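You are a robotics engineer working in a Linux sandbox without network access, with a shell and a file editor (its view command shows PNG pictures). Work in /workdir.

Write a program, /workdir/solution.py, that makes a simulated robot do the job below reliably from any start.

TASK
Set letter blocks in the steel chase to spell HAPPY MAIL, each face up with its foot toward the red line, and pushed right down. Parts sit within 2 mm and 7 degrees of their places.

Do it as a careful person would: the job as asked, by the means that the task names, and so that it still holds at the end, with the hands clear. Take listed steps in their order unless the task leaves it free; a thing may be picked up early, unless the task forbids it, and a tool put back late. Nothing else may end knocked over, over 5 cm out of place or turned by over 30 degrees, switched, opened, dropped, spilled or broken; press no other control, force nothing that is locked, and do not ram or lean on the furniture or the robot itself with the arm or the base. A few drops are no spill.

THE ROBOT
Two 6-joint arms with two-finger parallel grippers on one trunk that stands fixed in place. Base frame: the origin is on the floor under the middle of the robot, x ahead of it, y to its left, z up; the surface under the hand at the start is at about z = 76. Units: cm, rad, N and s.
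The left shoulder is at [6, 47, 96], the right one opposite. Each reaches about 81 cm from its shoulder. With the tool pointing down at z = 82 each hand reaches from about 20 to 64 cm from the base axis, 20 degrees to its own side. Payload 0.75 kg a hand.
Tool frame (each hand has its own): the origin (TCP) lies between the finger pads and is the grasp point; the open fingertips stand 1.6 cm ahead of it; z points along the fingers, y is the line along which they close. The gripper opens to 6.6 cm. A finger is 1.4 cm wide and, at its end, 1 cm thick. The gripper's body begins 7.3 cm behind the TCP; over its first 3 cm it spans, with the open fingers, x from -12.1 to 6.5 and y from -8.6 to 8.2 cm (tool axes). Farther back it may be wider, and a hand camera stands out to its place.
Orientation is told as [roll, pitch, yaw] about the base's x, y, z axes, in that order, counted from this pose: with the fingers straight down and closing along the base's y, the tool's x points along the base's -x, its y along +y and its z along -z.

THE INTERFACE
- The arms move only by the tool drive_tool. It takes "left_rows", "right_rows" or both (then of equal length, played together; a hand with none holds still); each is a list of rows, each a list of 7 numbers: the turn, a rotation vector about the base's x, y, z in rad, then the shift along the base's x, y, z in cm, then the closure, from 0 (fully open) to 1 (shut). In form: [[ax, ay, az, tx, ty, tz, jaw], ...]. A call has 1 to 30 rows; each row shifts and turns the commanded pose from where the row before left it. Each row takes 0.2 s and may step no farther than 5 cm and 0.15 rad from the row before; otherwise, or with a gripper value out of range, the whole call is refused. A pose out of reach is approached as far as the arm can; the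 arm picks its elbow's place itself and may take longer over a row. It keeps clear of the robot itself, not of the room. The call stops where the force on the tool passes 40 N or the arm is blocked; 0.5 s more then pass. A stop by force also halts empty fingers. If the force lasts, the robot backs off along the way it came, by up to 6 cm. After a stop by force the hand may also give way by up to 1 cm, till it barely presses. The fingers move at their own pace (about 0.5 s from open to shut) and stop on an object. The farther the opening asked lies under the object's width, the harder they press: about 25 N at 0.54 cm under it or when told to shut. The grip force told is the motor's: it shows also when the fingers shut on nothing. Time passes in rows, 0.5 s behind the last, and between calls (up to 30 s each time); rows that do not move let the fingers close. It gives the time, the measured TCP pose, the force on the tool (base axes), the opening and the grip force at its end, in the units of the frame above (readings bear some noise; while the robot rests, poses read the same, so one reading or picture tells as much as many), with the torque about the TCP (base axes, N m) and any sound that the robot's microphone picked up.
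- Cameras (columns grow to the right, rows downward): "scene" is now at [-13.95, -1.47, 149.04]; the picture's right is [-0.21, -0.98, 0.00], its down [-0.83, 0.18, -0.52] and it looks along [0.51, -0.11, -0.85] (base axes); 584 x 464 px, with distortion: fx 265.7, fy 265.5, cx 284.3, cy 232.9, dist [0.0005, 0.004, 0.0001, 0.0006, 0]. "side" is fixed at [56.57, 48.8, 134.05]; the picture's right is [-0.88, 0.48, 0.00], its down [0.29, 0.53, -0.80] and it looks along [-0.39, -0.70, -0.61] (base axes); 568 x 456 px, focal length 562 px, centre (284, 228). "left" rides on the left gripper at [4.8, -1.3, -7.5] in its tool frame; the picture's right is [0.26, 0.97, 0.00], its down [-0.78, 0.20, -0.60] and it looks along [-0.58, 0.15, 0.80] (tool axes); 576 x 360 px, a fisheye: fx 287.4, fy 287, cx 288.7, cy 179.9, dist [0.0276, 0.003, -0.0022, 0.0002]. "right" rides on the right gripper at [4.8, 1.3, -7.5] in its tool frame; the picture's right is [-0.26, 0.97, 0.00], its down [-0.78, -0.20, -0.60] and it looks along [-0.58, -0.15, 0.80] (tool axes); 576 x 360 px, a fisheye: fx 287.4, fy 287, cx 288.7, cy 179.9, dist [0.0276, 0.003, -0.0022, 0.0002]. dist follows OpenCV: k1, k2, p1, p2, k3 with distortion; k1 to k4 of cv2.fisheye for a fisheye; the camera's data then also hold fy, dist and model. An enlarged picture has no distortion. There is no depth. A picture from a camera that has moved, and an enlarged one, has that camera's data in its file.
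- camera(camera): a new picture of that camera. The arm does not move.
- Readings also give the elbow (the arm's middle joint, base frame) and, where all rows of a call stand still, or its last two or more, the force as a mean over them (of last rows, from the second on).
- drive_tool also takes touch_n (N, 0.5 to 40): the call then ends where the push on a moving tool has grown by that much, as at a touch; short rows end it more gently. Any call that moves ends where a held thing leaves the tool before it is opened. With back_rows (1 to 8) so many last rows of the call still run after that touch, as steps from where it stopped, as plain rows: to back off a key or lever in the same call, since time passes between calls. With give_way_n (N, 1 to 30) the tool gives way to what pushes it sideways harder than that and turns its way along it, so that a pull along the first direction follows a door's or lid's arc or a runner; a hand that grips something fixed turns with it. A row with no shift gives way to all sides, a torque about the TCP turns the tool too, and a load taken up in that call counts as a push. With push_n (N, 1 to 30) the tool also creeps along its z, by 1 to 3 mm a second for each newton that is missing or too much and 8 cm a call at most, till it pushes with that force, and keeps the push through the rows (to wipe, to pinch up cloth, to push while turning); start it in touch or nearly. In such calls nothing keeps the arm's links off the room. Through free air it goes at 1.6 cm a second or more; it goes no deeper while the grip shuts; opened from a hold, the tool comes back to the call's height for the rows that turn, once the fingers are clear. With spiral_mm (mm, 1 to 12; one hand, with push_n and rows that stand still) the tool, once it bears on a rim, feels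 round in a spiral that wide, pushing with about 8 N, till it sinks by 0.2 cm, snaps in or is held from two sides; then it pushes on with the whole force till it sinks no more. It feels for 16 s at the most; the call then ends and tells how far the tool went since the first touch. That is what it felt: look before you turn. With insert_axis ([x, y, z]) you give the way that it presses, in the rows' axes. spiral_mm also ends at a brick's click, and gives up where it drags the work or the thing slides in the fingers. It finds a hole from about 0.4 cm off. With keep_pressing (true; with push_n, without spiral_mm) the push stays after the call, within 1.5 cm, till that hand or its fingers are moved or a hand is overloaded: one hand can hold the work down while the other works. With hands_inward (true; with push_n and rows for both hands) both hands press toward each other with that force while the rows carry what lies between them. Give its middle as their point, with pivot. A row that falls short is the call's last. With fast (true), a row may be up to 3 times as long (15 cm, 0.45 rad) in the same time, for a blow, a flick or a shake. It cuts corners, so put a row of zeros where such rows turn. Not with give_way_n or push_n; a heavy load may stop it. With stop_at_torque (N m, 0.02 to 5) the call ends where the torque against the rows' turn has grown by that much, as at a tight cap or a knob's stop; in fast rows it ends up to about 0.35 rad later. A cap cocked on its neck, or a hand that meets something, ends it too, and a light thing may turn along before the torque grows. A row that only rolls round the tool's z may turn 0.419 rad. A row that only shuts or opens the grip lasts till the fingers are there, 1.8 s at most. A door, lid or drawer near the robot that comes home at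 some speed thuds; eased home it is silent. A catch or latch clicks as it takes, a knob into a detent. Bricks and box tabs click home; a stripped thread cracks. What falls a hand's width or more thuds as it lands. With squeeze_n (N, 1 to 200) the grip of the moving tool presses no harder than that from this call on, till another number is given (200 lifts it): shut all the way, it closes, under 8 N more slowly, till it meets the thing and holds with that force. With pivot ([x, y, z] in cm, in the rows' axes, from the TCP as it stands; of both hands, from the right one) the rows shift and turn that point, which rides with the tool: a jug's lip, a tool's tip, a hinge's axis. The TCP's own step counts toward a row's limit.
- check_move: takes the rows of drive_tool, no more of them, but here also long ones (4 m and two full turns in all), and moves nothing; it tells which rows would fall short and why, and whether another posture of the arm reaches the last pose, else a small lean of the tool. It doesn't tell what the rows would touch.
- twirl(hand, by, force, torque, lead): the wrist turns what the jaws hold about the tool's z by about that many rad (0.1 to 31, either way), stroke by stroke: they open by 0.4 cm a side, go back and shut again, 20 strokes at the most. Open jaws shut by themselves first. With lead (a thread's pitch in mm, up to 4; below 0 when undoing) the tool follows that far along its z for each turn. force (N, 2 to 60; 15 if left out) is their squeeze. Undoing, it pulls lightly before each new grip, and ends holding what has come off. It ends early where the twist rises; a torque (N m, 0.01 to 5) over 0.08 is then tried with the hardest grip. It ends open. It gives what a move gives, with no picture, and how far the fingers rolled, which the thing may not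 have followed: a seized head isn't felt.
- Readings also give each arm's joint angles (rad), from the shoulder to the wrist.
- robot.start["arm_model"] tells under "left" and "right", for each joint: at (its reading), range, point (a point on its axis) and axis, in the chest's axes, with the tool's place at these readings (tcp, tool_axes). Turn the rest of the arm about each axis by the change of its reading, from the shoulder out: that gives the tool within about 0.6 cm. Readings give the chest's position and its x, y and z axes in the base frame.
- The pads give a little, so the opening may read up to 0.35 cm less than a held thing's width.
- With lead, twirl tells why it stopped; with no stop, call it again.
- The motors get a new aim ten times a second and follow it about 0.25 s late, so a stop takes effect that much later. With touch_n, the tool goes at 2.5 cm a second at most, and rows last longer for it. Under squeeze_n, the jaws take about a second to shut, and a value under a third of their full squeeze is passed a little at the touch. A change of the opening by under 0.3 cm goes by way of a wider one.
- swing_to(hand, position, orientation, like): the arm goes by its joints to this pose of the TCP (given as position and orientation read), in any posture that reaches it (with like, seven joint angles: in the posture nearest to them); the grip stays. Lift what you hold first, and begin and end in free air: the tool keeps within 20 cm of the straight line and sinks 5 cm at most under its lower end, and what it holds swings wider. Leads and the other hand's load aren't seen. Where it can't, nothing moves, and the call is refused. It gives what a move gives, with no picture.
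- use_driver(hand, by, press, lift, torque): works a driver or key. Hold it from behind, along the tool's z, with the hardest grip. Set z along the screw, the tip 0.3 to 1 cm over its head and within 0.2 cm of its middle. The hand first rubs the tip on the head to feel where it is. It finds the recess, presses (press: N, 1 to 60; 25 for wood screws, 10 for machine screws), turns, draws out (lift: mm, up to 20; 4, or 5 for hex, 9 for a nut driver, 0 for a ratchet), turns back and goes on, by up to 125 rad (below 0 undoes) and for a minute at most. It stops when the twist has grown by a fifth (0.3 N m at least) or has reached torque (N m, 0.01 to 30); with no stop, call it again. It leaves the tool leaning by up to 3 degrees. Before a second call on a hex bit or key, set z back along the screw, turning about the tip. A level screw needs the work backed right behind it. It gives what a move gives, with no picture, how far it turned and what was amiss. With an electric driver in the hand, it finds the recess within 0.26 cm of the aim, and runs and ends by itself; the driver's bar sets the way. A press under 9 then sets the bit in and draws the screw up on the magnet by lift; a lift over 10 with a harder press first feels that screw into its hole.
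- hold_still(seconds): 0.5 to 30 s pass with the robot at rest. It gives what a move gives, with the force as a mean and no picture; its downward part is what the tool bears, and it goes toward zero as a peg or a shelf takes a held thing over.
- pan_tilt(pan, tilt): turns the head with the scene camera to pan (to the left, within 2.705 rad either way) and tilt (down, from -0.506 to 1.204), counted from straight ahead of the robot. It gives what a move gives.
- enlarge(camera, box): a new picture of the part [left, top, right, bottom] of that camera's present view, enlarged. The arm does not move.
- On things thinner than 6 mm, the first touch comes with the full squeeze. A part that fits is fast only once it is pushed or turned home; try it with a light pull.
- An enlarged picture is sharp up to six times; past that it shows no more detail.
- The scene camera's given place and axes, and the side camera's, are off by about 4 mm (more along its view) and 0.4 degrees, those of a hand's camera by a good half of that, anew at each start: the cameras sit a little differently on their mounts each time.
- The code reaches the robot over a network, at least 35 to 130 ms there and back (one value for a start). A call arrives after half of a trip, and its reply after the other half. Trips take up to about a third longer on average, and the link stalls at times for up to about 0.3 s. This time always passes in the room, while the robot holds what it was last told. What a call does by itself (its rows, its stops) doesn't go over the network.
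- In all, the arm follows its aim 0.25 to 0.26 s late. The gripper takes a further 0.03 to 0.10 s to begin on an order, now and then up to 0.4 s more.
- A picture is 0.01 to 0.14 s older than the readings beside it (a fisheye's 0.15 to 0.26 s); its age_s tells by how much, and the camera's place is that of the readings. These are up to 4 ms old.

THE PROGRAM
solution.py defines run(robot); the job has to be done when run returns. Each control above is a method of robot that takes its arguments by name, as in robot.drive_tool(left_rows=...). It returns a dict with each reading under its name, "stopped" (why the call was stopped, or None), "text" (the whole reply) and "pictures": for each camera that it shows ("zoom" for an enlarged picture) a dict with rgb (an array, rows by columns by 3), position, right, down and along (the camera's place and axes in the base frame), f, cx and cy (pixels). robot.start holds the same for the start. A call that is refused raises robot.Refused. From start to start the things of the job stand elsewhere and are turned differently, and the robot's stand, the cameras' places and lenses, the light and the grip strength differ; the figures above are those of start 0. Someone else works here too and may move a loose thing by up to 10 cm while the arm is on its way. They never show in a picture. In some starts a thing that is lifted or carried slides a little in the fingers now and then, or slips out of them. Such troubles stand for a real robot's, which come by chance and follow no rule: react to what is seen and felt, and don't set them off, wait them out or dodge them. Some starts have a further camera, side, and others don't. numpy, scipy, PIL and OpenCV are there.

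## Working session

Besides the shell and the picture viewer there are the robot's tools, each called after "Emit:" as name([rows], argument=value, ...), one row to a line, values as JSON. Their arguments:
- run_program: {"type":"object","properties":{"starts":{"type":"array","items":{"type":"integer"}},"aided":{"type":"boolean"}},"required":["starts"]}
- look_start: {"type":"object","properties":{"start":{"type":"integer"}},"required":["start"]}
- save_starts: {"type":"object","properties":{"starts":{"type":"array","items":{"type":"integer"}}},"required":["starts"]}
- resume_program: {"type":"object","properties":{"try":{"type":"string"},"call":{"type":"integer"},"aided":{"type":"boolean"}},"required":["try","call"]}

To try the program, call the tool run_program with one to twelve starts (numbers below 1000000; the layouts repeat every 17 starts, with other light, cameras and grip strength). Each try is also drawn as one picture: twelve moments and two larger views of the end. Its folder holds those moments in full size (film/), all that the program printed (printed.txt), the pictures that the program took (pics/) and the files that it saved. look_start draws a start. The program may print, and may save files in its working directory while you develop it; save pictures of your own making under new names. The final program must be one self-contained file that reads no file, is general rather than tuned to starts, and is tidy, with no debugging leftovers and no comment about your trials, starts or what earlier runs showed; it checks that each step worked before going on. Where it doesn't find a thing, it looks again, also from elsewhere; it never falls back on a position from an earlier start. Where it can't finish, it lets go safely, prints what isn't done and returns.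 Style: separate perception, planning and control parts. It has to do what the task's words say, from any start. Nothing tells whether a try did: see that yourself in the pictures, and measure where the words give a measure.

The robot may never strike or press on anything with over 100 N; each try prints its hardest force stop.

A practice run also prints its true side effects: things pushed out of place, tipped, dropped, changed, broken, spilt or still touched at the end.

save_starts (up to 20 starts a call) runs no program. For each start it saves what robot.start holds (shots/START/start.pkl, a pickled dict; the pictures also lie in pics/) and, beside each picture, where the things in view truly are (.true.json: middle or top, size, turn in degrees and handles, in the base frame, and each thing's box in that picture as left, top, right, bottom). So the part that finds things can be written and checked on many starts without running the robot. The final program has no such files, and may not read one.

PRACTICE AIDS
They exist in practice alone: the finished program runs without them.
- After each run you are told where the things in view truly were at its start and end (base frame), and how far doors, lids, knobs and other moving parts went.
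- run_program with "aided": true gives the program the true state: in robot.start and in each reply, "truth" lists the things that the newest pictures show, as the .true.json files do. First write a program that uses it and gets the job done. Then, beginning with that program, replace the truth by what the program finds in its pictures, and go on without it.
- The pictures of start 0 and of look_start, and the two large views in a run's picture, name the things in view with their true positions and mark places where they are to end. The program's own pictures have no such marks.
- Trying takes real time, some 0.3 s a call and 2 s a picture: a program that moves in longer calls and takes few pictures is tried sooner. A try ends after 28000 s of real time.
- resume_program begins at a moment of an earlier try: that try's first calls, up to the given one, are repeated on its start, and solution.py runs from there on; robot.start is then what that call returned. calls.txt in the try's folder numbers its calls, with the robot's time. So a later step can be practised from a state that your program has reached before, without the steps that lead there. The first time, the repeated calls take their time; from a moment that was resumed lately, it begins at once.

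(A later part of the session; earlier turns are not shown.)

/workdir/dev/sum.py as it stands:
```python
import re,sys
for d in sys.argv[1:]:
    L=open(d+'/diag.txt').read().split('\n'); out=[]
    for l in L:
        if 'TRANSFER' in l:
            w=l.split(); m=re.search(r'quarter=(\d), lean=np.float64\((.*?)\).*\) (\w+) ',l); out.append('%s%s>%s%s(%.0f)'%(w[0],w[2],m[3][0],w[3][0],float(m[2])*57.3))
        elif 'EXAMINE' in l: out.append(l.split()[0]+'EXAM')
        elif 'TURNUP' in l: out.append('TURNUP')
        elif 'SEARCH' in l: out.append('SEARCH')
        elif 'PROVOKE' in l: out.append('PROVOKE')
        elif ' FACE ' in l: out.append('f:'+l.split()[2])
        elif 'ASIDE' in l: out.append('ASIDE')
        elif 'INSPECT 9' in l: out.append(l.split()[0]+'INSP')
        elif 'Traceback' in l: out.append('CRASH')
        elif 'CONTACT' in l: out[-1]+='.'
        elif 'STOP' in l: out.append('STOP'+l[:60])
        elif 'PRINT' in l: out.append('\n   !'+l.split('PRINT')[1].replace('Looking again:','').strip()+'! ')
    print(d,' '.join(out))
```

View /workdir/runs/030_start300/film.png

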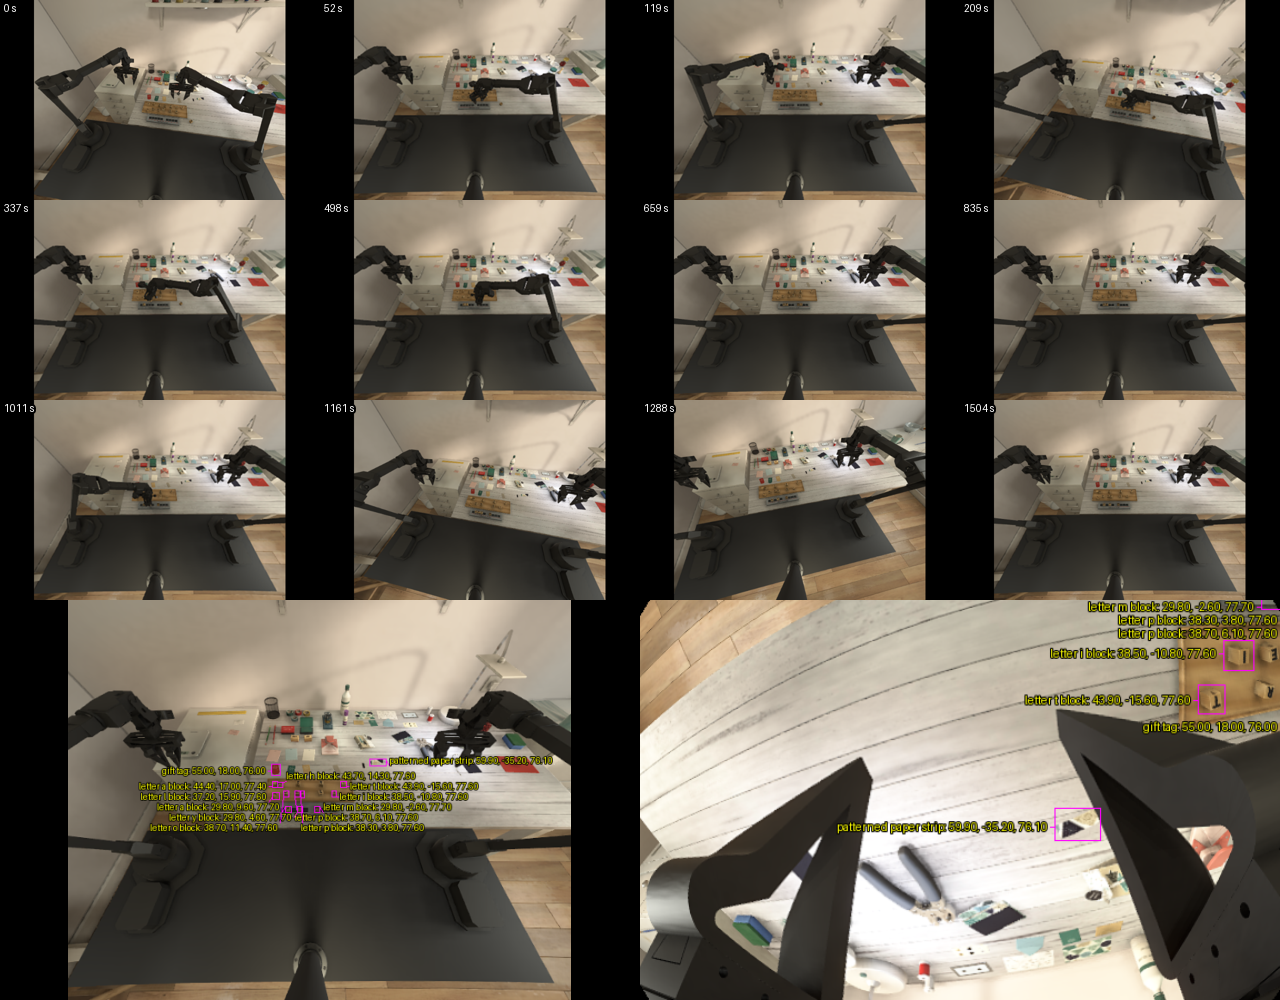

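```bash
cd /workdir && ls runs/030_start300 runs/030_start300/pics | head -60; python3 dev/sum.py runs/030_start300; sed -n 1,140p runs/030_start300/diag.txt | cut -c1-220
```

```text
runs/030_start300:
calls.txt
diag.txt
film
film.png
log.pkl
pics
printed.txt
solution.py

runs/030_start300/pics:
000_left.json
000_left.png
000_right.json
000_right.png
000_scene.json
000_scene.png
000_side.json
000_side.png
004_scene.json
004_scene.png
005_zoom.json
005_zoom.png
006_zoom.json
006_zoom.png
007_zoom.json
007_zoom.png
011_left.json
011_left.png
013_left.json
013_left.png
016_zoom.json
016_zoom.png
020_zoom.json
020_zoom.png
025_scene.json
025_scene.png
026_zoom.json
026_zoom.png
027_zoom.json
027_zoom.png
028_zoom.json
028_zoom.png
032_right.json
032_right.png
035_right.json
035_right.png
037_zoom.json
037_zoom.png
041_zoom.json
041_zoom.png
045_zoom.json
045_zoom.png
051_zoom.json
051_zoom.png
055_zoom.json
055_zoom.png
063_zoom.json
063_zoom.png
069_scene.json
runs/030_start300 
   !H is not where it was!  [31]EXAM f:None f:None f:None f:None [44]A>1l(0) 
   !A is not where it was!  [58]EXAM f:None f:None f:None f:None [71]A>1r(14).... [99]P>2l(0) 
   !P is not where it was!  [115]EXAM f:None f:None f:None f:None [128]P>2r(-14).... [155]Y>4l(0) 
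   !Y is not where it was!  [170]M>6r(0) 
   !M is not where it was!  [182]EXAM f:None f:None f:None f:None [200]M>6r(0)...... [262]I>Nl(11) 
   !DISTURBED I!  [267]I>Nl(-7) 
   !DISTURBED I!  [276]I>8l(7).... [303]L>9l(7) 
   !L is not where it was!  [317]I>Nl(0) 
   !NEWCOMER [('M', array([30.06, -3.67, 78.86]))]!  
   !DISTURBED I!  [324]I>Nr(9) 
   !DISTURBED I!  [331]I>Nr(0). ASIDE... [351]M>Nr(0) 
   !DISTURBED M!  [356]M>Nl(0) 
   !DISTURBED M!  [363]M>Nr(-6) 
   !DISTURBED M!  [370]M>Nl(-1) 
   !DISTURBED M!  [377]M>Nr(-7) 
   !DISTURBED M!  [384]M>Nl(-0) 
   !M is not where it was!  SEARCH [405]H>0l(-14). 
   !the chase is not where it was!  ASIDE... [446]EXAM f:None f:None f:None f:None SEARCH [462]Y>4l(0)........... [566]L>9r(0) 
   !L is not where it was!  [581]Y>Nl(0) 
   !Y is not where it was!  [593]H>Nl(0) 
   !H is not where it was!  [604]P>Nl(0). ASIDE.. 
   !H is not where it was!  [634]A>Nl(0) 
   !A is not where it was!  [646]L>Nl(0) 
   !L is not where it was!  [658]P>3l(0) 
   !P is not where it was!  [670]P>Nl(0) 
   !P is not where it was!  SEARCH [684]EXAM f:None f:None f:None f:None [699]P>3l(0).. 
   !the chase is not where it was!  ASIDE... SEARCH [743]P>3l(0).. 
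   !the chase is not where it was!  ASIDE... 
   !Not set: H in place 1, P in place 4, A in place 8, L in place 10!  
   !Not checked: A in place 2, P in place 3, Y in place 5, M in place 7, I in place 9! 
[2] survey...
[7] SURVEY chase [29.36  2.08 77.43] placed {} loose OLAAMYSPTEHRPI
[8]   opening 6.6 6.58
[8]    fit Finge match 0.97 sup 0.99 d [ 2.68 -0.33 -3.52  0.01  0.   -0.  ] sd [3. 3. 3. 0. 0. 0.]
[9]     go l [29.36  6.08 88.43] off mm [-0.89  0.09 -1.  ] deg [ 0.   -0.    0.11] 
[10]    fit Chase match 0.84 sup 0.58 d [-0.22 -2.44 -1.66  4.86 -3.79 -2.54] sd [12.54 13.13 12.06  2.28  2.11  2.37]
[11]     go l [29.36  6.08 85.43] off mm [-0.03 -0.47 -0.45] deg [ 0.13 -0.16 -0.05] 
[12]    fit Chase match 0.83 sup 0.50 d [ 1.56  0.26  1.74  1.93 -0.01 -0.26] sd [1.39 1.54 1.32 1.73 0.73 0.42]
[13]     go l [29.36  6.08 84.43] off mm [ 0.13 -0.4  -0.57] deg [-0.05 -0.15 -0.2 ] 
[14]    fit Chase match 0.86 sup 0.55 d [-0.31  0.03  2.62 -1.33  0.92  0.28] sd [1.12 1.17 1.14 1.64 0.68 0.37]
[14] CALIB left [ 0.91  1.14 -1.   -1.03  4.1  -1.17 -0.12 -0.19  0.62 -1.42  0.26  0.03  0.01  0.2  -0.07 -0.11  0.08]
[15]     go l [42.49  1.94 83.4 ] off mm [ 0.17  0.08 -1.76] deg [ 0.11 -0.11 -0.13] 
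[16]   opening 6.6 6.58
[17]    fit H match 0.30 sup 0.07 d [ 8.47 -0.24 -0.7   0.21 -0.43  1.08] sd [3.3  2.14 2.43 1.37 1.25 2.34]
[17]    fit H match 0.53 sup 0.19 d [ 14.79  11.37  -0.33 -27.72  16.11  23.67] sd [ 5.79  5.79  5.   14.32 14.32 14.32]
[17]    fit H match 0.56 sup 0.19 d [ 1.81 -0.93 -2.39  2.15 -1.72  6.44] sd [ 5.79  5.79  5.   14.32 14.32 14.32]
[17]    fit H match 0.53 sup 0.19 d [ 15.94 -12.31  11.39  25.36  15.82 -53.72] sd [ 5.79  5.79  5.   14.32 14.32 14.32]
[17]    fit H match 0.55 sup 0.25 d [ 0.9   0.71  1.76 -0.83 11.8  -5.45] sd [ 5.79  5.79  5.   14.32 14.32 14.32]
[17]    fit H match 0.41 sup 0.09 d [-10.64 -14.98   2.45  16.77  -9.1   -5.86] sd [ 5.79  5.79  5.   14.32 14.32 14.32]
[17]    fit H match 0.55 sup 0.19 d [ -4.26   3.05  -2.18  -1.93 -10.57  30.44] sd [ 5.79  5.79  5.   14.32 14.32 14.32]
[17]    fit H match 0.49 sup 0.28 d [  0.02 -18.41   4.5   34.    -2.42   4.26] sd [ 5.79  5.79  5.   14.32 14.32 14.32]
[17]    fit H match 0.50 sup 0.26 d [-0.09  0.26 -0.42  5.19  2.87  4.78] sd [ 5.79  5.79  5.   14.32 14.32 14.32]
[17]    fit H match 0.50 sup 0.00 d [ 6.81  4.37 -1.   -6.73 -2.01 -8.23] sd [ 5.79  5.79  5.   14.32 14.32 14.32]
[17]    fit H match 0.56 sup 0.14 d [ 1.03  6.48 -2.11 -8.95  4.22 -0.17] sd [ 5.79  5.79  5.   14.32 14.32 14.32]
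[17]    fit H match 0.48 sup 0.00 d [ 0.19 -0.55  0.12 14.02  0.01 10.13] sd [ 5.79  5.79  5.   14.32 14.32 14.32]
[17]    fit H match 0.48 sup 0.00 d [ 1.12 -0.56 -0.91  2.01  2.87  4.41] sd [ 5.79  5.79  5.   14.32 14.32 14.32]
[17]    fit H match 0.55 sup 0.00 d [-7.31 -0.18  1.17  1.67 -7.59 -6.14] sd [ 5.79  5.79  5.   14.32 14.32 14.32]
[17]    fit H match 0.60 sup 0.19 d [ -9.85  -0.51  -4.31  -6.45 -30.7    5.04] sd [ 5.79  5.79  5.   14.32 14.32 14.32]
[17]    fit H match 0.49 sup 0.38 d [ -5.19 -18.39  -0.32  10.48  -7.77   2.58] sd [ 5.79  5.79  5.   14.32 14.32 14.32]
[17]    fit H match 0.51 sup 0.15 d [ 1.41 -0.28  1.   23.1  -8.36 -9.65] sd [ 5.79  5.79  5.   14.32 14.32 14.32]
[17]    fit H match 0.52 sup 0.19 d [14.18  4.72  6.79 -5.93 15.71 22.77] sd [ 5.79  5.79  5.   14.32 14.32 14.32]
[17]    fit H match 0.56 sup 0.19 d [ 1.57 -0.54 -1.61  7.71 -8.16  9.03] sd [ 5.79  5.79  5.   14.32 14.32 14.32]
[17]    fit H match 0.41 sup 0.01 d [ 2.55  3.43 -0.01  0.04  1.86 -1.04] sd [ 5.79  5.79  5.   14.32 14.32 14.32]
[17]    fit H match 0.53 sup 0.00 d [ 3.37 -3.07  2.84  1.64  1.14  6.65] sd [ 5.79  5.79  5.   14.32 14.32 14.32]
[17]    fit H match 0.48 sup 0.18 d [-13.77  -5.39   6.93  19.13  -9.6   20.1 ] sd [ 5.79  5.79  5.   14.32 14.32 14.32]
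[17]    fit H match 0.54 sup 0.19 d [ -1.4    0.61  -1.38 -17.72   3.45   8.44] sd [ 5.79  5.79  5.   14.32 14.32 14.32]
[17]    fit H match 0.44 sup 0.05 d [-0.06  7.76  1.25 -6.65 -4.57  2.56] sd [ 5.79  5.79  5.   14.32 14.32 14.32]
[17]    fit H match 0.47 sup 0.00 d [-0.45  2.42 -1.88 -1.19  1.02  2.5 ] sd [ 5.79  5.79  5.   14.32 14.32 14.32]
[17]    fit H match 0.56 sup 0.21 d [ 10.47  12.4    4.72 -24.56  24.6   16.85] sd [ 5.79  5.79  5.   14.32 14.32 14.32]
[17]    fit H match 0.56 sup 0.27 d [-0.89  1.22  2.97  6.63 -1.73  4.21] sd [ 5.79  5.79  5.   14.32 14.32 14.32]
[17]    fit H match 0.60 sup 0.00 d [ 7.34 -2.21  3.12 11.76  6.83 -2.97] sd [ 5.79  5.79  5.   14.32 14.32 14.32]
[17]    fit H match 0.66 sup 0.00 d [-0.15 -0.45  1.62 -0.35 -6.19 -1.99] sd [ 5.79  5.79  5.   14.32 14.32 14.32]
[17]    fit H match 0.55 sup 0.12 d [-8.88 -9.77  3.85 22.13 -9.79 16.03] sd [ 5.79  5.79  5.   14.32 14.32 14.32]
[17]    fit H match 0.56 sup 0.26 d [  1.96  -1.01   3.71 -10.74   4.97   8.73] sd [ 5.79  5.79  5.   14.32 14.32 14.32]
[17]    fit H match 0.52 sup 0.00 d [ 3.15 -4.61  4.33  3.2  -2.74 -0.58] sd [ 5.79  5.79  5.   14.32 14.32 14.32]
[17]    fit H match 0.67 sup 0.06 d [ 0.49  5.2   2.24 -0.6   5.4   7.5 ] sd [ 5.79  5.79  5.   14.32 14.32 14.32]
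[17]    fit H match 0.46 sup 0.44 d [-14.82  -3.93   9.53   4.29   3.39  -1.47] sd [ 5.79  5.79  5.   14.32 14.32 14.32]
[17]    fit H match 0.98 sup 1.00 d [ 1.47  2.87  1.88 -7.44 33.12 -8.78] sd [ 5.79  5.79  5.   14.32 14.32 14.32]
[17]    fit H match 0.51 sup 0.19 d [ -0.43   8.85  10.51 -21.54  -1.36   0.06] sd [ 5.79  5.79  5.   14.32 14.32 14.32]
[17]    fit H match 0.51 sup 0.31 d [ 4.21 -4.88  3.7   4.71 -2.58 -0.23] sd [ 5.79  5.79  5.   14.32 14.32 14.32]
[17]    fit H match 0.37 sup 0.00 d [  2.34   0.54  -2.56 -16.09   8.43 -10.06] sd [ 5.79  5.79  5.   14.32 14.32 14.32]
[17]    fit H match 0.39 sup 0.01 d [ 0.31  2.74  0.21  0.84  3.17 -7.74] sd [ 5.79  5.79  5.   14.32 14.32 14.32]
[17]    fit H match 0.51 sup 0.23 d [ 0.34 -8.28 11.61 14.75 -1.34 -3.2 ] sd [ 5.79  5.79  5.   14.32 14.32 14.32]
[17]    fit H match 0.77 sup 0.64 d [  1.18  -3.12   2.95  13.1  -59.96 -41.72] sd [ 5.79  5.79  5.   14.32 14.32 14.32]
[17] PRINT Looking again: H is not where it was
[19] survey...
[24]   BLANKS [(array([37.36, -9.04]), 0)]
[24] SURVEY chase [29.36  2.08 77.43] placed {} loose OLAAMYSTPEPRI?
[25]   opening 6.6 6.59
[25]    fit Finge match 0.94 sup 1.00 d [-1.42 -1.3   1.2  -0.    0.   -0.  ] sd [3. 3. 3. 0. 0. 0.]
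[26]     go r [29.36 -1.92 88.43] off mm [-2.89 -0.11  0.  ] deg [-0.   -0.11 -0.11] 
[27]    fit Chase match 0.98 sup 0.74 d [ 4.01 -4.19 -0.24 -0.52  1.37  1.86] sd [11.9  12.02 11.23  2.28  2.04  2.25]
[28]     go r [29.36 -1.92 85.43] off mm [-0.41 -0.4  -2.15] deg [ 0.08  0.23 -0.06] 
[29]    fit Chase match 0.99 sup 0.71 d [-0.34 -0.72  0.37  0.28  0.43  0.32] sd [1.35 1.5  1.29 1.75 0.73 0.42]
[30]     go r [29.36 -1.92 84.43] off mm [ 0.53 -0.57 -2.56] deg [-0.27  0.12 -0.08] 
[31]    fit Chase match 0.95 sup 0.91 d [-0.52 -0.1   0.26  0.88 -0.1  -0.04] sd [1.11 1.17 1.15 1.65 0.67 0.36]
[31] CALIB right [-0.33  0.37 -0.57 -0.26  1.4   1.66  0.01 -0.04  0.13  0.99  0.15  0.03 -0.01  0.02  0.04  0.04  0.04]
[31] EXAMINE [37.36 -9.04 78.73]
[32]     go r [ 37.36 -11.17  83.32] off mm [ 0.44 -0.82 -2.59] deg [-0.25 -0.07  0.17] 
[33]   opening 6.6 6.59
[34]   BLANKS [(array([38.64, -5.04]), 0)]
[34]    fit S match 0.66 sup 0.17 d [ 2.33 -0.16 -0.23  2.58 -0.83  3.25] sd [2.98 2.35 2.68 3.65 3.64 3.52]
[34]   FACE None at [ 37.36 -10.2   77.4 ] [ 0. -1.  0.]
[35]     go r [39.49 -9.04 83.32] off mm [ 0.01 -0.87 -0.38] deg [ 0.07  0.24 -0.18] 
[36]   opening 6.6 6.59
[37]   BLANKS []
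[37]    fit R match 0.70 sup 0.31 d [ 5.01 -2.56 -1.46 -3.97  1.79  4.25] sd [2.87 2.37 2.87 3.7  3.65 3.48]
[37]   FACE None at [38.52 -9.04 77.4 ] [ 1. -0.  0.]
[39]     go r [37.36 -6.91 83.32] off mm [ 1.26 -0.04 -1.75] deg [-0.14 -0.1   0.22] 
[40]   opening 6.6 6.59
[41]   BLANKS []
[41]    fit S match 0.66 sup 0.00 d [ 0.86  0.15  0.46  0.31  0.77 -0.09] sd [2.62 2.38 2.77 3.66 3.65 3.52]
[41]   FACE None at [37.36 -7.87 77.4 ] [0. 1. 0.]
[42]     go r [35.23 -9.04 83.32] off mm [-0.16  0.74 -3.03] deg [-0.21  0.18 -0.19] 
[43]   opening 6.6 6.59
[44]   BLANKS [(array([42.56, -9.28]), 0)]
[44]    fit T match 0.60 sup 0.00 d [ 0.76  1.16 -0.54 -0.6  -0.56  0.18] sd [2.42 2.55 2.86 3.65 3.69 3.48]
[44]   FACE None at [36.2  -9.04 77.4 ] [-1.  0.  0.]
[44] TRANSFER A left Grip(quarter=0, lean=np.float64(0.0), depth=1.05, opening=3.0) 1 0.0 [44.16 17.88 78.73]
[47]     go l [44.22 17.54 83.23] off mm [ 1.59 -0.36  1.25] deg [-0.19 -0.19  0.19] 
[48]     go l [44.22 17.54 82.52] off mm [-0.21 -0.03  1.35] deg [ 0.06  0.08 -0.1 ] 
[49]   opening 6.6 6.58
[50]    fit A match 0.52 sup 0.00 d [-3.7   8.31 -0.4   0.52  0.68 -0.08] sd [3.48 2.99 1.48 1.35 1.25 2.34]
[50]    fit A match 0.63 sup 0.00 d [-5.86  6.23  3.61 -8.65 -8.75  3.23] sd [ 5.79  5.79  5.   14.32 14.32 14.32]
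[50]    fit A match 0.64 sup 0.00 d [-0.66 -0.66  0.09 -3.57 -2.18 -4.22] sd [ 5.79  5.79  5.   14.32 14.32 14.32]
[50]    fit A match 0.62 sup 0.28 d [  3.63  -0.13  -2.53   9.45  -3.57 -10.56] sd [ 5.79  5.79  5.   14.32 14.32 14.32]
[50]    fit A match 0.62 sup 0.30 d [ 0.98  0.77 -0.21 -5.74  4.2  -2.35] sd [ 5.79  5.79  5.   14.32 14.32 14.32]
[50]    fit A match 0.63 sup 0.00 d [-2.86  3.45 -0.21 -7.95 -3.07  2.  ] sd [ 5.79  5.79  5.   14.32 14.32 14.32]
[50]    fit A match 0.63 sup 0.00 d [ 1.18  1.9  -1.27 -5.16  4.25 -2.35] sd [ 5.79  5.79  5.   14.32 14.32 14.32]
[50]    fit A match 0.58 sup 0.00 d [-10.82   3.64  -1.92   0.91 -30.87 -10.07] sd [ 5.79  5.79  5.   14.32 14.32 14.32]
[50]    fit A match 0.63 sup 0.00 d [-1.75  0.73 -2.05  7.26  4.16  3.29] sd [ 5.79  5.79  5.   14.32 14.32 14.32]
[50]    fit A match 0.61 sup 0.02 d [ 5.1   0.    0.22 -1.3  -1.35 17.73] sd [ 5.79  5.79  5.   14.32 14.32 14.32]
[50]    fit A match 0.63 sup 0.00 d [ 1.05 -1.29  1.09 12.43 12.72  9.27] sd [ 5.79  5.79  5.   14.32 14.32 14.32]
[50] PRINT Looking again: A is not where it was
[53] survey...
[58]   BLANKS [(array([37.36,  7.2 ]), 0), (array([37.28, -8.96]), 0)]
[58] SURVEY chase [29.2   2.08 77.43] placed {} loose MASPOPLTREYI?
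[58] EXAMINE [37.36  7.2  78.73]
[59]     go l [37.36  4.68 83.32] off mm [-1.02  0.21 -1.18] deg [ 0.07  0.03 -0.02] 
[60]   opening 6.6 6.58
[61]   BLANKS [(array([37.52, 13.04]), 24), (array([38.48,  9.04]), 0)]
[61]    fit T match 0.50 sup 0.21 d [ 0.24  4.44 -0.19  0.67 -0.85 -2.05] sd [2.62 2.81 3.21 3.65 3.66 3.52]
[61]   FACE None at [37.36  6.04 77.4 ] [ 0. -1.  0.]
[63]     go l [39.88  7.2  83.32] off mm [-0.68  0.87 -1.49] deg [-0.01 -0.    0.24] 
[64]   opening 6.6 6.58
[65]   BLANKS []
[65]    fit T match 0.66 sup 0.00 d [-0.37 -2.04 -2.8   0.82 -1.96 -1.8 ] sd [3.34 2.59 2.88 3.7  3.65 3.48]
[65]   FACE None at [38.52  7.2  77.4 ] [ 1. -0.  0.]
[66]     go l [37.36  9.72 83.32] off mm [-0.02  0.18 -1.62] deg [ 0.11  0.1  -0.02] 
[67]   opening 6.6 6.58
[68]   BLANKS [(array([39.68,  2.08]), 18)]
[68]    fit S match 0.67 sup 0.00 d [-0.68  0.17 -0.06  0.33 -0.88 -0.14] sd [2.91 2.41 3.13 3.66 3.65 3.52]
[68]   FACE None at [37.36  8.37 77.4 ] [0. 1. 0.]
[69]     go l [34.84  7.2  83.32] off mm [ 0.41  1.18 -0.52] deg [-0.03  0.12 -0.01] 
[70]   opening 6.6 6.58
[71]   BLANKS [(array([37.76,  4.88]), 0), (array([42.48,  5.04]), 84)]
[71]    fit E match 0.57 sup 0.00 d [ 0.89  0.37 -0.63  0.13 -1.06 -1.1 ] sd [2.93 2.43 2.88 3.7  3.65 3.48]
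[71]   FACE None at [36.2  7.2 77.4] [-1.  0.  0.]
[71] TRANSFER A right Grip(quarter=0, lean=np.float64(0.24434609527920614), depth=1.05, opening=3.0) 1 1.1 [38.64 -9.2  78.73]
[75]     go r [38.   -9.13 83.23] off mm [-0.67  1.27  1.  ] deg [ 0.1  -0.05 -0.11] 
[76]     go r [38.   -9.13 82.48] off mm [-1.77  0.37  0.55] deg [-0.11  0.26  0.07] 
[77]   opening 6.6 6.59
[78]    fit A match 0.97 sup 0.88 d [-0.93  0.46 -0.12  0.59 -0.   -0.17] sd [2.8  2.74 1.65 1.27 1.33 2.35]
[78]   block moved [-0.3   0.15 -0.    0.    0.   -0.11]
[79]   opening 3.0 2.98
[80]     go r [38.03 -9.15 80.88] off mm [-0.78 -0.71  0.73] deg [-0.12 -0.04 -0.12] 
[81]    fit A match 0.98 sup 0.87 d [ 0.32  0.18  0.2   0.49  0.05 -0.01] sd [2.04 2.   1.02 1.24 1.27 2.35]
[81]   block moved [ 0.16  0.09  0.01  0.    0.   -0.02]
[81]   settled [-0.43 -0.6   0.6 ]
[82]     go r [38.01 -9.16 79.38] off mm [-0.21 -0.43  0.36] deg [-0.06 -0.05 -0.22] CONTACT
```

```bash
cd /workdir && cat src/a_geometry.py src/b_things.py src/e_handeye.py
```

```text
"""Sets letter blocks into the steel chase so that they spell HAPPY MAIL.

Lengths are in cm and angles in rad. A pose is a 4 x 4 matrix.
"""
import itertools
from collections import Counter
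from dataclasses import dataclass, field, replace

import cv2
import numpy as np
from scipy.ndimage import gaussian_filter, map_coordinates
from scipy.spatial import ConvexHull
from scipy.spatial.transform import Rotation

# ======================================================================
# Geometry
# ======================================================================

X, Y, Z = np.eye(3)
FINGERS_DOWN = np.diag([-1.0, 1.0, -1.0, 1.0])


def frame(shift=(0, 0, 0), turn=(0, 0, 0)):
    pose = np.eye(4)
    pose[:3, :3] = cv2.Rodrigues(np.array(turn, float))[0]
    pose[:3, 3] = shift
    return pose


def inverse(pose):
    result = np.eye(4)
    result[:3, :3] = pose[:3, :3].T
    result[:3, 3] = -pose[:3, 3] @ pose[:3, :3]
    return result


def carry(pose, points):
    return np.asarray(points, float) @ pose[:3, :3].T + pose[:3, 3]


def turn_of(matrix):
    return Rotation.from_matrix(matrix[:3, :3]).as_rotvec()


def nudged(pose, step):
    """The pose shifted by step[:3] and turned by step[3:], in its own axes."""
    return pose @ frame(step[:3], step[3:])


def step_to(pose, other):
    """The step with which nudged() takes the pose to the other."""
    change = inverse(pose) @ other
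    return np.r_[change[:3, 3], turn_of(change)]


def raised(pose, height):
    return frame(height * Z) @ pose


def apart(pose, other):
    """The level distance between two poses."""
    return np.linalg.norm((pose - other)[:2, 3])


def heading(pose):
    return np.arctan2(pose[1, 0], pose[0, 0])


def tilt(pose):
    """The angle between the pose's z and the upright."""
    return np.arccos(np.clip(pose[2, 2], -1, 1))


def lean_of(tool):
    """How far a tool pose is turned from straight down about the line along which the fingers close."""
    return np.arctan2(tool[2, 0], -tool[2, 2])


def wrap(angle):
    return (angle + np.pi) % (2 * np.pi) - np.pi


def unit(vectors):
    return vectors / np.maximum(np.linalg.norm(vectors, axis=-1, keepdims=True), 1e-9)


def box_corners(xs, ys, zs):
    return np.array(list(itertools.product(xs, ys, zs)), float)


def tool_reading(reply, side):
    turn = Rotation.from_euler("xyz", reply[side + "_orientation"]).as_rotvec()
    return frame(reply[side + "_position"], turn) @ FINGERS_DOWN


class Chain:
    """Kinematics of an arm: waist, shoulder, elbow and a roll-pitch-roll wrist."""

    JOINTS = [0, 1, 3, 4, 5, 6]

    def __init__(self, start, side):
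        model = start["arm_model"][side]
        points = np.array(model["point"])[self.JOINTS]
        angles = np.array(model["at"])[self.JOINTS]
        self.limits = np.array(model["range"])[self.JOINTS]
        self.shoulder = start["chest position"] + points[1] @ np.array(start["chest axes"])
        upper = points[2] - points[1]
        self.upper = np.linalg.norm(upper)
        self.crank = np.arctan2(upper[:2] @ unit((points[4] - points[1])[:2]), upper[2]) - angles[1]
        self.mirror = np.sign(model["axis"][0][2])
        self.fore = np.linalg.norm(points[4] - points[2])
        self.hand = np.linalg.norm(model["tcp"] - points[4])

    def as_told(self, q):
        """The joint angles as the robot counts them."""
        return np.insert(q * [self.mirror, 1, 1, self.mirror, 1, self.mirror], 2, 0)

    def reach(self, q):
        """Level distances from the shoulder to the elbow and to the wrist."""
        elbow = self.upper * np.sin(q[1] + self.crank)
        return elbow, elbow + self.fore * np.sin(q[1] + q[2])

    def pose(self, q):
        out = self.reach(q)[1]
        up = self.upper * np.cos(q[1] + self.crank) + self.fore * np.cos(q[1] + q[2])
        wrist = self.shoulder + [out * np.cos(q[0]), out * np.sin(q[0]), up]
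        return (frame(wrist, q[0] * Z) @ frame(turn=(q[1] + q[2]) * Y) @ frame(turn=q[3] * Z)
                @ frame(turn=q[4] * Y) @ frame(self.hand * Z, q[5] * Z))

    def stretch(self, pose):
        """Distance from the shoulder to the wrist, as a share of the greatest."""
        return np.linalg.norm(carry(pose, -self.hand * Z) - self.shoulder) / (self.upper + self.fore)

    def solve(self, pose):
        """Joint angles for a pose, elbow up; beyond reach the arm is straight."""
        arm = carry(pose, -self.hand * Z) - self.shoulder
        waist = np.arctan2(arm[1], arm[0])
        cosine = (arm @ arm - self.upper ** 2 - self.fore ** 2) / (2 * self.upper * self.fore)
        bend = np.arccos(np.clip(cosine, -1, 1))
        upper = (np.arctan2(np.hypot(arm[0], arm[1]), arm[2])
                 - np.arctan2(self.fore * np.sin(bend), self.upper + self.fore * np.cos(bend)))
        w = (frame(turn=waist * Z) @ frame(turn=(upper + bend) * Y)).T @ pose
        return np.array([waist, upper - self.crank, bend + self.crank, np.arctan2(w[1, 2], w[0, 2]),
                         np.arccos(np.clip(w[2, 2], -1, 1)), np.arctan2(w[2, 1], -w[2, 0])])


# ======================================================================
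# The things of the job
# ======================================================================

TEXT, BLANK = "HAPPY MAIL", "a toppled block"
TABLE_Z = 76.0
WORK_AREA = (20.0, 60.0, -44.0, 36.0)

# A block's frame lies in the middle of its letter's face, y toward the letter's head.
BLOCK_HALF, BLOCK_HEIGHT, BLOCK_ROUNDING, RELIEF = 1.0, 2.33, 0.08, 0.125
BLOCK_CORNERS = box_corners((-BLOCK_HALF, BLOCK_HALF), (-BLOCK_HALF, BLOCK_HALF), (0, -BLOCK_HEIGHT))
BLOCK_CENTRE = -BLOCK_HEIGHT / 2 * Z

# The chase's frame lies in the middle of its top, x along the text, y away from the red line.
CHASE_HALF, CHASE_HEIGHT, PITCH = (13.75, 2.885), 1.43, 2.45
POCKET_Y, POCKET_DEPTH, POCKET_HALF, CHAMFER = 0.59, 0.9, 1.04, 0.1
POCKET_X = {slot: (slot - 4.5) * PITCH for slot, letter in enumerate(TEXT) if letter != " "}
LINE_Y, LINE_HALF = -1.197, (12.41, 0.067)

TRAY_HALF, TRAY_FLOOR, TRAY_RIM = (20.5, 6.75), 0.4, 1.1

# Outlines of the raised letters as x y pairs in 0.01 cm; a hole follows after a bar.
LETTER_OUTLINES = {
    "A": "-11 79 11 79 80 -79 46 -79 27 -36 -27 -36 -46 -79 -80 -79 | 0 29 13 -6 -13 -6",
    "E": "-48 79 48 79 48 49 -15 49 -15 15 45 15 45 -14 -15 -14 -15 -49 48 -49 48 -78 -48 -78",
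    "H": "-68 79 -35 79 -35 15 35 15 35 79 68 79 68 -79 35 -79 35 -15 -35 -15 -35 -79 -68 -79",
    "I": "-16.5 79 16.5 79 16.5 -79 -16.5 -79",
    "L": "-49.5 79 -17 79 -17 -48.5 49.5 -48.5 49.5 -79 -49.5 -79",
    "M": "-74 -79 -74 79 -46 79 0 23 46 79 74 79 74 -79 41 -79 41 22 4 -22 -4 -22 -41 22 -41 -79",
    "O": "81 0 75 31 57 57 31 74 0 80 -31 74 -57 57 -75 31 -81 0 -75 -31 -57 -57 -31 -74 0 -80 31 -74 57 -57 75 -31"
         " | 49 0 42 24 24 42 0 49 -24 42 -42 24 -49 0 -42 -24 -24 -42 0 -49 24 -42 42 -24",
    "P": "-52 79 0 79 20 77 33 71 44 60 50 47 52 32 49 16 43 4 30 -8 16 -14 -19 -15 -19 -79 -52 -79"
         " | -19 51 3 51 15 45 19 33 15 21 3 15 -19 15",
    "R": "-65 79 -20 80 -5 78 10 72 22 62 29 47 31 26 26 10 14 -4 64 -78 25 -78 -17 -14 -32 -14 -32 -78 -65 -78"
         " | -32 50 -14 50 -3 44 0 32 -4 20 -14 14 -32 14",
    "S": "6 78 -13 76 -30 70 -40 59 -46 38 -40 10 -26 -3 5 -22 14 -35 8 -47 -10 -49 -28 -40 -46 -20 -46 -61 -34 -71"
         " -12 -78 12 -76 27 -70 37 -60 44 -38 37 -8 21 7 -9 27 -15 39 -5 49 12 47 39 27 39 65 21 75",
    "T": "-67 79 67 79 67 48 16 48 16 -79 -16 -79 -16 48 -67 48",
    "Y": "-76 79 -37 79 0 32 37 79 76 79 16 1 16 -79 -16 -79 -16 1",
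}

# The straight-sided letters of the words EMBOSSING CHASE on the chase's margin, and where each begins.
PRINT_OUTLINES = {
    "A": "0 0 23 64 38 64 61 0 48 0 42 16 19 16 13 0 | 22 26 30.5 52 39 26",
    "E": "0 0 0 64 50 64 50 54 13 54 13 37 47 37 47 27 13 27 13 10 52 10 52 0",
    "H": "0 0 0 64 13 64 13 38 41 38 41 64 54 64 54 0 41 0 41 27 13 27 13 0",
    "I": "0 0 0 64 13 64 13 0",
    "M": "0 0 0 64 18 64 32 18 46 64 64 64 64 0 52 0 52 48 37 0 27 0 12 48 12 0",
    "N": "0 0 0 64 15 64 42 17 42 64 54 64 54 0 39 0 12 47 12 0",
}
PRINT_Y = -2.43
PRINT_X = [("E", -4.52), ("M", -3.905), ("I", -0.55), ("N", -0.28), ("H", 2.005), ("A", 2.635), ("E", 3.935)]

# A finger in the tool's axes, y counted outward from its inner face.
FULL_OPENING, FINGERTIP = 6.6, np.array([0.35, 0, 1.64])
FINGER_EDGES = [((0.65, 0.0, 1.64), (0.0, 0.0, 1.64)),
                ((-0.25, 0.02, 1.36), (-2.18, 0.55, -4.0)),
                ((1.47, 1.54, -1.5), (0.9, 0.37, 1.29))]
FINGER_BLADE = [(0.85, 0, 1.64), (-0.15, 0, 1.64), (0.85, 0.26, 1.6), (-0.15, 0.26, 1.6),
                (2.0, 2.6, -4.1), (2.1, 0.5, -3.9), (-2.2, 0.55, -4.0), (-2.2, 2.6, -4.0)]
FINGER_KNUCKLE = [(x, y, z) for y in (0.6, 1.7, 2.8)
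                  for x, z in ((2.1, -3.8), (2.8, -4.4), (3.05, -4.9), (2.8, -5.8), (-1.0, -7.0), (-2.2, -4.0))]


def seat(slot):
    """The pose, in the chase's frame, of a block pushed right down."""
    return frame((POCKET_X[slot], POCKET_Y, BLOCK_HEIGHT - POCKET_DEPTH))


def stand(place, quarter):
    """The pose, in the chase's frame, of a block that stands on the margin in front of a place of the text."""
    return frame(((place - 4.5) * PITCH, -1.85, BLOCK_HEIGHT), quarter * np.pi / 2 * Z)


def standing(pose):
    """The pose that a block falls into from standing tipped on an edge."""
    corners = carry(pose, BLOCK_CORNERS)
    edge = corners[np.argsort(corners[:, 2])[:2]].mean(0)
    return frame(edge, tilt(pose) * unit(np.cross(pose[:3, 2], Z))) @ frame(-edge) @ pose


def lying(pose):
    """The pose of a block that lies where one stands at the given pose, with its face where that has its foot."""
    return pose @ frame((BLOCK_HALF - BLOCK_HEIGHT) * Z, np.pi / 2 * X) @ frame(-BLOCK_CENTRE)


@dataclass(eq=False)
class Block:
    """A block; a toppled one is a BLANK that stands in its place, and the side with its face counts as the foot."""
    letter: str
    pose: np.ndarray
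    foot_known: bool = True

    def __post_init__(self):
        self.first_pose = self.pose

    @classmethod
    def as_seen(cls, letter, pose):
        """A block known by its top alone, which for some leaves the foot open."""
        return cls(letter, pose, foot_known=letter not in ("H", "I", BLANK))

    @property
    def upright(self):
        return tilt(self.pose) < 0.2



# ======================================================================
# Perception: what a hand's camera shows
# ======================================================================

# How far a block may be from where it is believed: on a level surface, in a pocket, or any way up.
STANDING_DOUBT = variances((0.15, 0.15, 0.02), (0, 0, 0.04))
SEATED_DOUBT = variances((0.1, 0.1, 0.3), 0.05)
WIDE_DOUBT = variances(0.5, 0.25, BLOCK_CENTRE)
LYING_DOUBT = variances(0.2, 0.06)
BLOCK_BIAS = variances((0.01, 0.01, 0.06), (0.02, 0.02, 0.003))


class HandEye:
    """Where a hand truly is, learnt from how known things look from it.

    The errors of the readings are six joint offsets, the sag of two joints, a shift of the
    whole arm, and a small rest that changes as the hand moves.
    """

    REST = variances(0.1, 0.006)

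    def __init__(self, chain, start, side):
        reading = tool_reading(start, side)
        self.chain = chain
        self.told_mount = inverse(View(start["pictures"][side]).pose) @ reading
        self.mount = self.told_mount
        self.reading = reading
        self.errors = np.zeros(17)
        self.spread = np.diag(np.r_[[0.035] * 6, [3e-4] * 2, [0.9, 0.9, 0.5], np.sqrt(np.diag(self.REST))] ** 2)
        self.narrow(self.slopes(reading, self.true_pose(reading)), np.linalg.inv(variances(1.2, 0.07)), 0)

    def true_pose(self, reading, errors=None):
        errors = self.errors if errors is None else errors
        q = self.chain.solve(reading)
        elbow, wrist = self.chain.reach(q)
        sag = [0, errors[6] * wrist, errors[7] * (wrist - elbow), 0, 0, 0]
        change = inverse(self.chain.pose(q)) @ self.chain.pose(q + errors[:6] + sag)
        return nudged(frame(errors[8:11]) @ reading @ change, errors[11:])

    def reading_for(self, pose, rounds=4):
        reading = pose
        for _ in range(rounds):
            reading = pose @ inverse(self.true_pose(reading)) @ reading
        return reading

    def slopes(self, reading, pose):
        """How the pose of a thing, as seen from the hand, changes with each error."""
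        seen = inverse(self.true_pose(reading)) @ pose
        return np.transpose([step_to(seen, inverse(self.true_pose(reading, self.errors + change)) @ pose) / 1e-5
                             for change in 1e-5 * np.eye(len(self.errors))])

    def narrow(self, slopes, information, other_spread):
        spread = slopes @ self.spread @ slopes.T + other_spread
        weight = np.linalg.solve(information @ spread + np.eye(6), information)
        self.spread = self.spread - self.spread @ slopes.T @ weight @ slopes @ self.spread
        self.spread = (self.spread + self.spread.T) / 2

    def loosen(self, shift):
        """Allows for the things having been measured anew."""
        self.spread[8:10, 8:10] += shift ** 2 * np.eye(2)

    def follow(self, reading):
        """Lets the rest fade with the way that the hand has gone."""
        step = step_to(self.reading, reading)
        kept = np.exp(-np.linalg.norm(step[:3]) / 15 - np.linalg.norm(step[3:]))
        fading = np.r_[np.ones(11), np.full(6, kept)]
        self.errors, self.spread = self.errors * fading, self.spread * np.outer(fading, fading)
        self.spread[11:, 11:] += (1 - kept ** 2) * self.REST
        self.reading = reading

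    def find_fingers(self, view, opening):
        """Measures how the camera sits on the hand; False where the fingers don't show well."""
        fingers, spread = FingersShape(opening), variances(0.3, 0)
        guess, _ = search(view, fingers.patterns(inverse(self.told_mount)[:3, 3]), self.told_mount, spread)
        sighting = fit(view, fingers, self.told_mount, spread, guess, 0.1)
        if sighting.support > 0.6:
            self.mount = sighting.pose
        return sighting.support > 0.6

    def in_camera(self, pose):
        return self.mount @ inverse(self.true_pose(self.reading)) @ pose

    def cover_blocks(self, view, blocks):
        for block in blocks:
            corners = carry(self.in_camera(block.pose), BLOCK_CORNERS * 1.03)
            if corners[:, 2].min() > 1:
                view.cover(corners)

    def sight(self, view, shape, pose, doubt, bias):
        """Learns from a thing believed to be within the doubt of the pose; gives its pose, or None if not seen."""
        prior, slopes = self.in_camera(pose), self.slopes(self.reading, pose)
        spread = slopes @ self.spread @ slopes.T + doubt + bias
        sighting = recognise(view, shape, prior, spread)
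        if sighting is None:
            return None
        surprise = np.linalg.solve(spread, step_to(prior, sighting.pose))
        self.errors = self.errors + self.spread @ slopes.T @ surprise
        self.narrow(slopes, sighting.information, doubt + bias)
        view.pose = inverse(self.in_camera(np.eye(4)))
        return nudged(pose, doubt @ surprise)

    def sight_chase(self, view, chase, blocks):
        self.cover_blocks(view, blocks)
        below = inverse(self.in_camera(chase)) @ self.mount
        bias = variances((0.01, 0.01, 0.03), (0.025, 0.008, 0.002), below[:3, 3] * [1, 1, 0])
        return self.sight(view, CHASE, chase, np.zeros((6, 6)), bias) is not None

    def sight_block(self, view, scene, block, doubt):
        """Measures a block, allowing for more than the doubt if need be; False where it doesn't show."""
        if block.letter == BLANK:
            return self.sight_blank(view, block)
        shape, prior = LetterShape(block.letter, scene.shown_height(block.pose)), self.in_camera(block.pose)
        pose = self.sight(view, shape, block.pose, doubt, BLOCK_BIAS) if tilt(block.pose) < 0.05 else None
        if pose is None:
            seen = trace(view, shape, prior, WIDE_DOUBT, range(1 if block.foot_known else 4))
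            pose = None if seen is None else block.pose @ inverse(prior) @ seen
        if pose is not None:
            block.pose = pose
        return pose is not None

    @staticmethod
    def sight_blank(view, block):
        for pose in Plan([view], block.pose[2, 3] - BLOCK_HEIGHT + 2 * BLOCK_HALF).find_blanks(0.5):
            if apart(block.pose, pose) < 1.0:
                turn = wrap(4 * (heading(pose) - heading(block.pose))) / 4
                block.pose = frame((*pose[:2, 3], block.pose[2, 3]), (heading(block.pose) + turn) * Z)
                return True
        return False

    def read_face(self, view, pose, letters):
        """The block whose face, with one of the letters any way round, shows at this pose; None if none does."""
        def match(block):
            prior = self.in_camera(block.pose)
            return search(view, LETTERS[block.letter].patterns(inverse(prior)[:3, 3]), prior, LYING_DOUBT, 600)[1]

        block = max((Block.as_seen(letter, pose @ frame(turn=quarter * np.pi / 2 * Z))
                     for letter in letters for quarter in range(4)), key=match)
        block.pose = self.sight(view, LETTERS[block.letter], block.pose, LYING_DOUBT, BLOCK_BIAS)
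        return None if block.pose is None else block

    def measure_hold(self, view, shape, hold):
        """The tool's pose in the frame of the block that it holds, or None; the block is then marked as hiding."""
        order = slice(None) if abs(hold[1, 1]) > 0.7 else [1, 0, 2]
        for slide, swing in ((0.2, 0.1), (0.5, 0.35), (0.9, 0.6)):
            spread = variances(np.array([slide, 0.06, slide])[order], np.array([0.025, swing, 0.025])[order], -0.6 * Z)
            sighting = recognise(view, shape, self.mount @ inverse(hold), spread)
            if sighting is not None:
                view.cover(carry(sighting.pose, BLOCK_CORNERS * 1.03))
                return inverse(sighting.pose) @ self.mount
        return None

    def faces_foot(self, view, block):
        """Whether the block's foot, which bears a small letter, lies where it is believed to; None if not seen."""
        pose = self.in_camera(block.pose)
        side = np.sign(inverse(pose)[1, 3])
        wall = grid(*[np.linspace(-0.65, 0.65, 27)] * 2)[..., [0, 2, 1]] + [0, side * BLOCK_HALF, -1.15]
        colours, shown = view.colours(carry(pose, wall))
        if shown.mean() < 0.9:
            return None
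        dark, light = np.percentile(colours[shown] @ DARK_TO_LIGHT, [4, 70])
        return (dark < 0.68 * light) == (side < 0)
```

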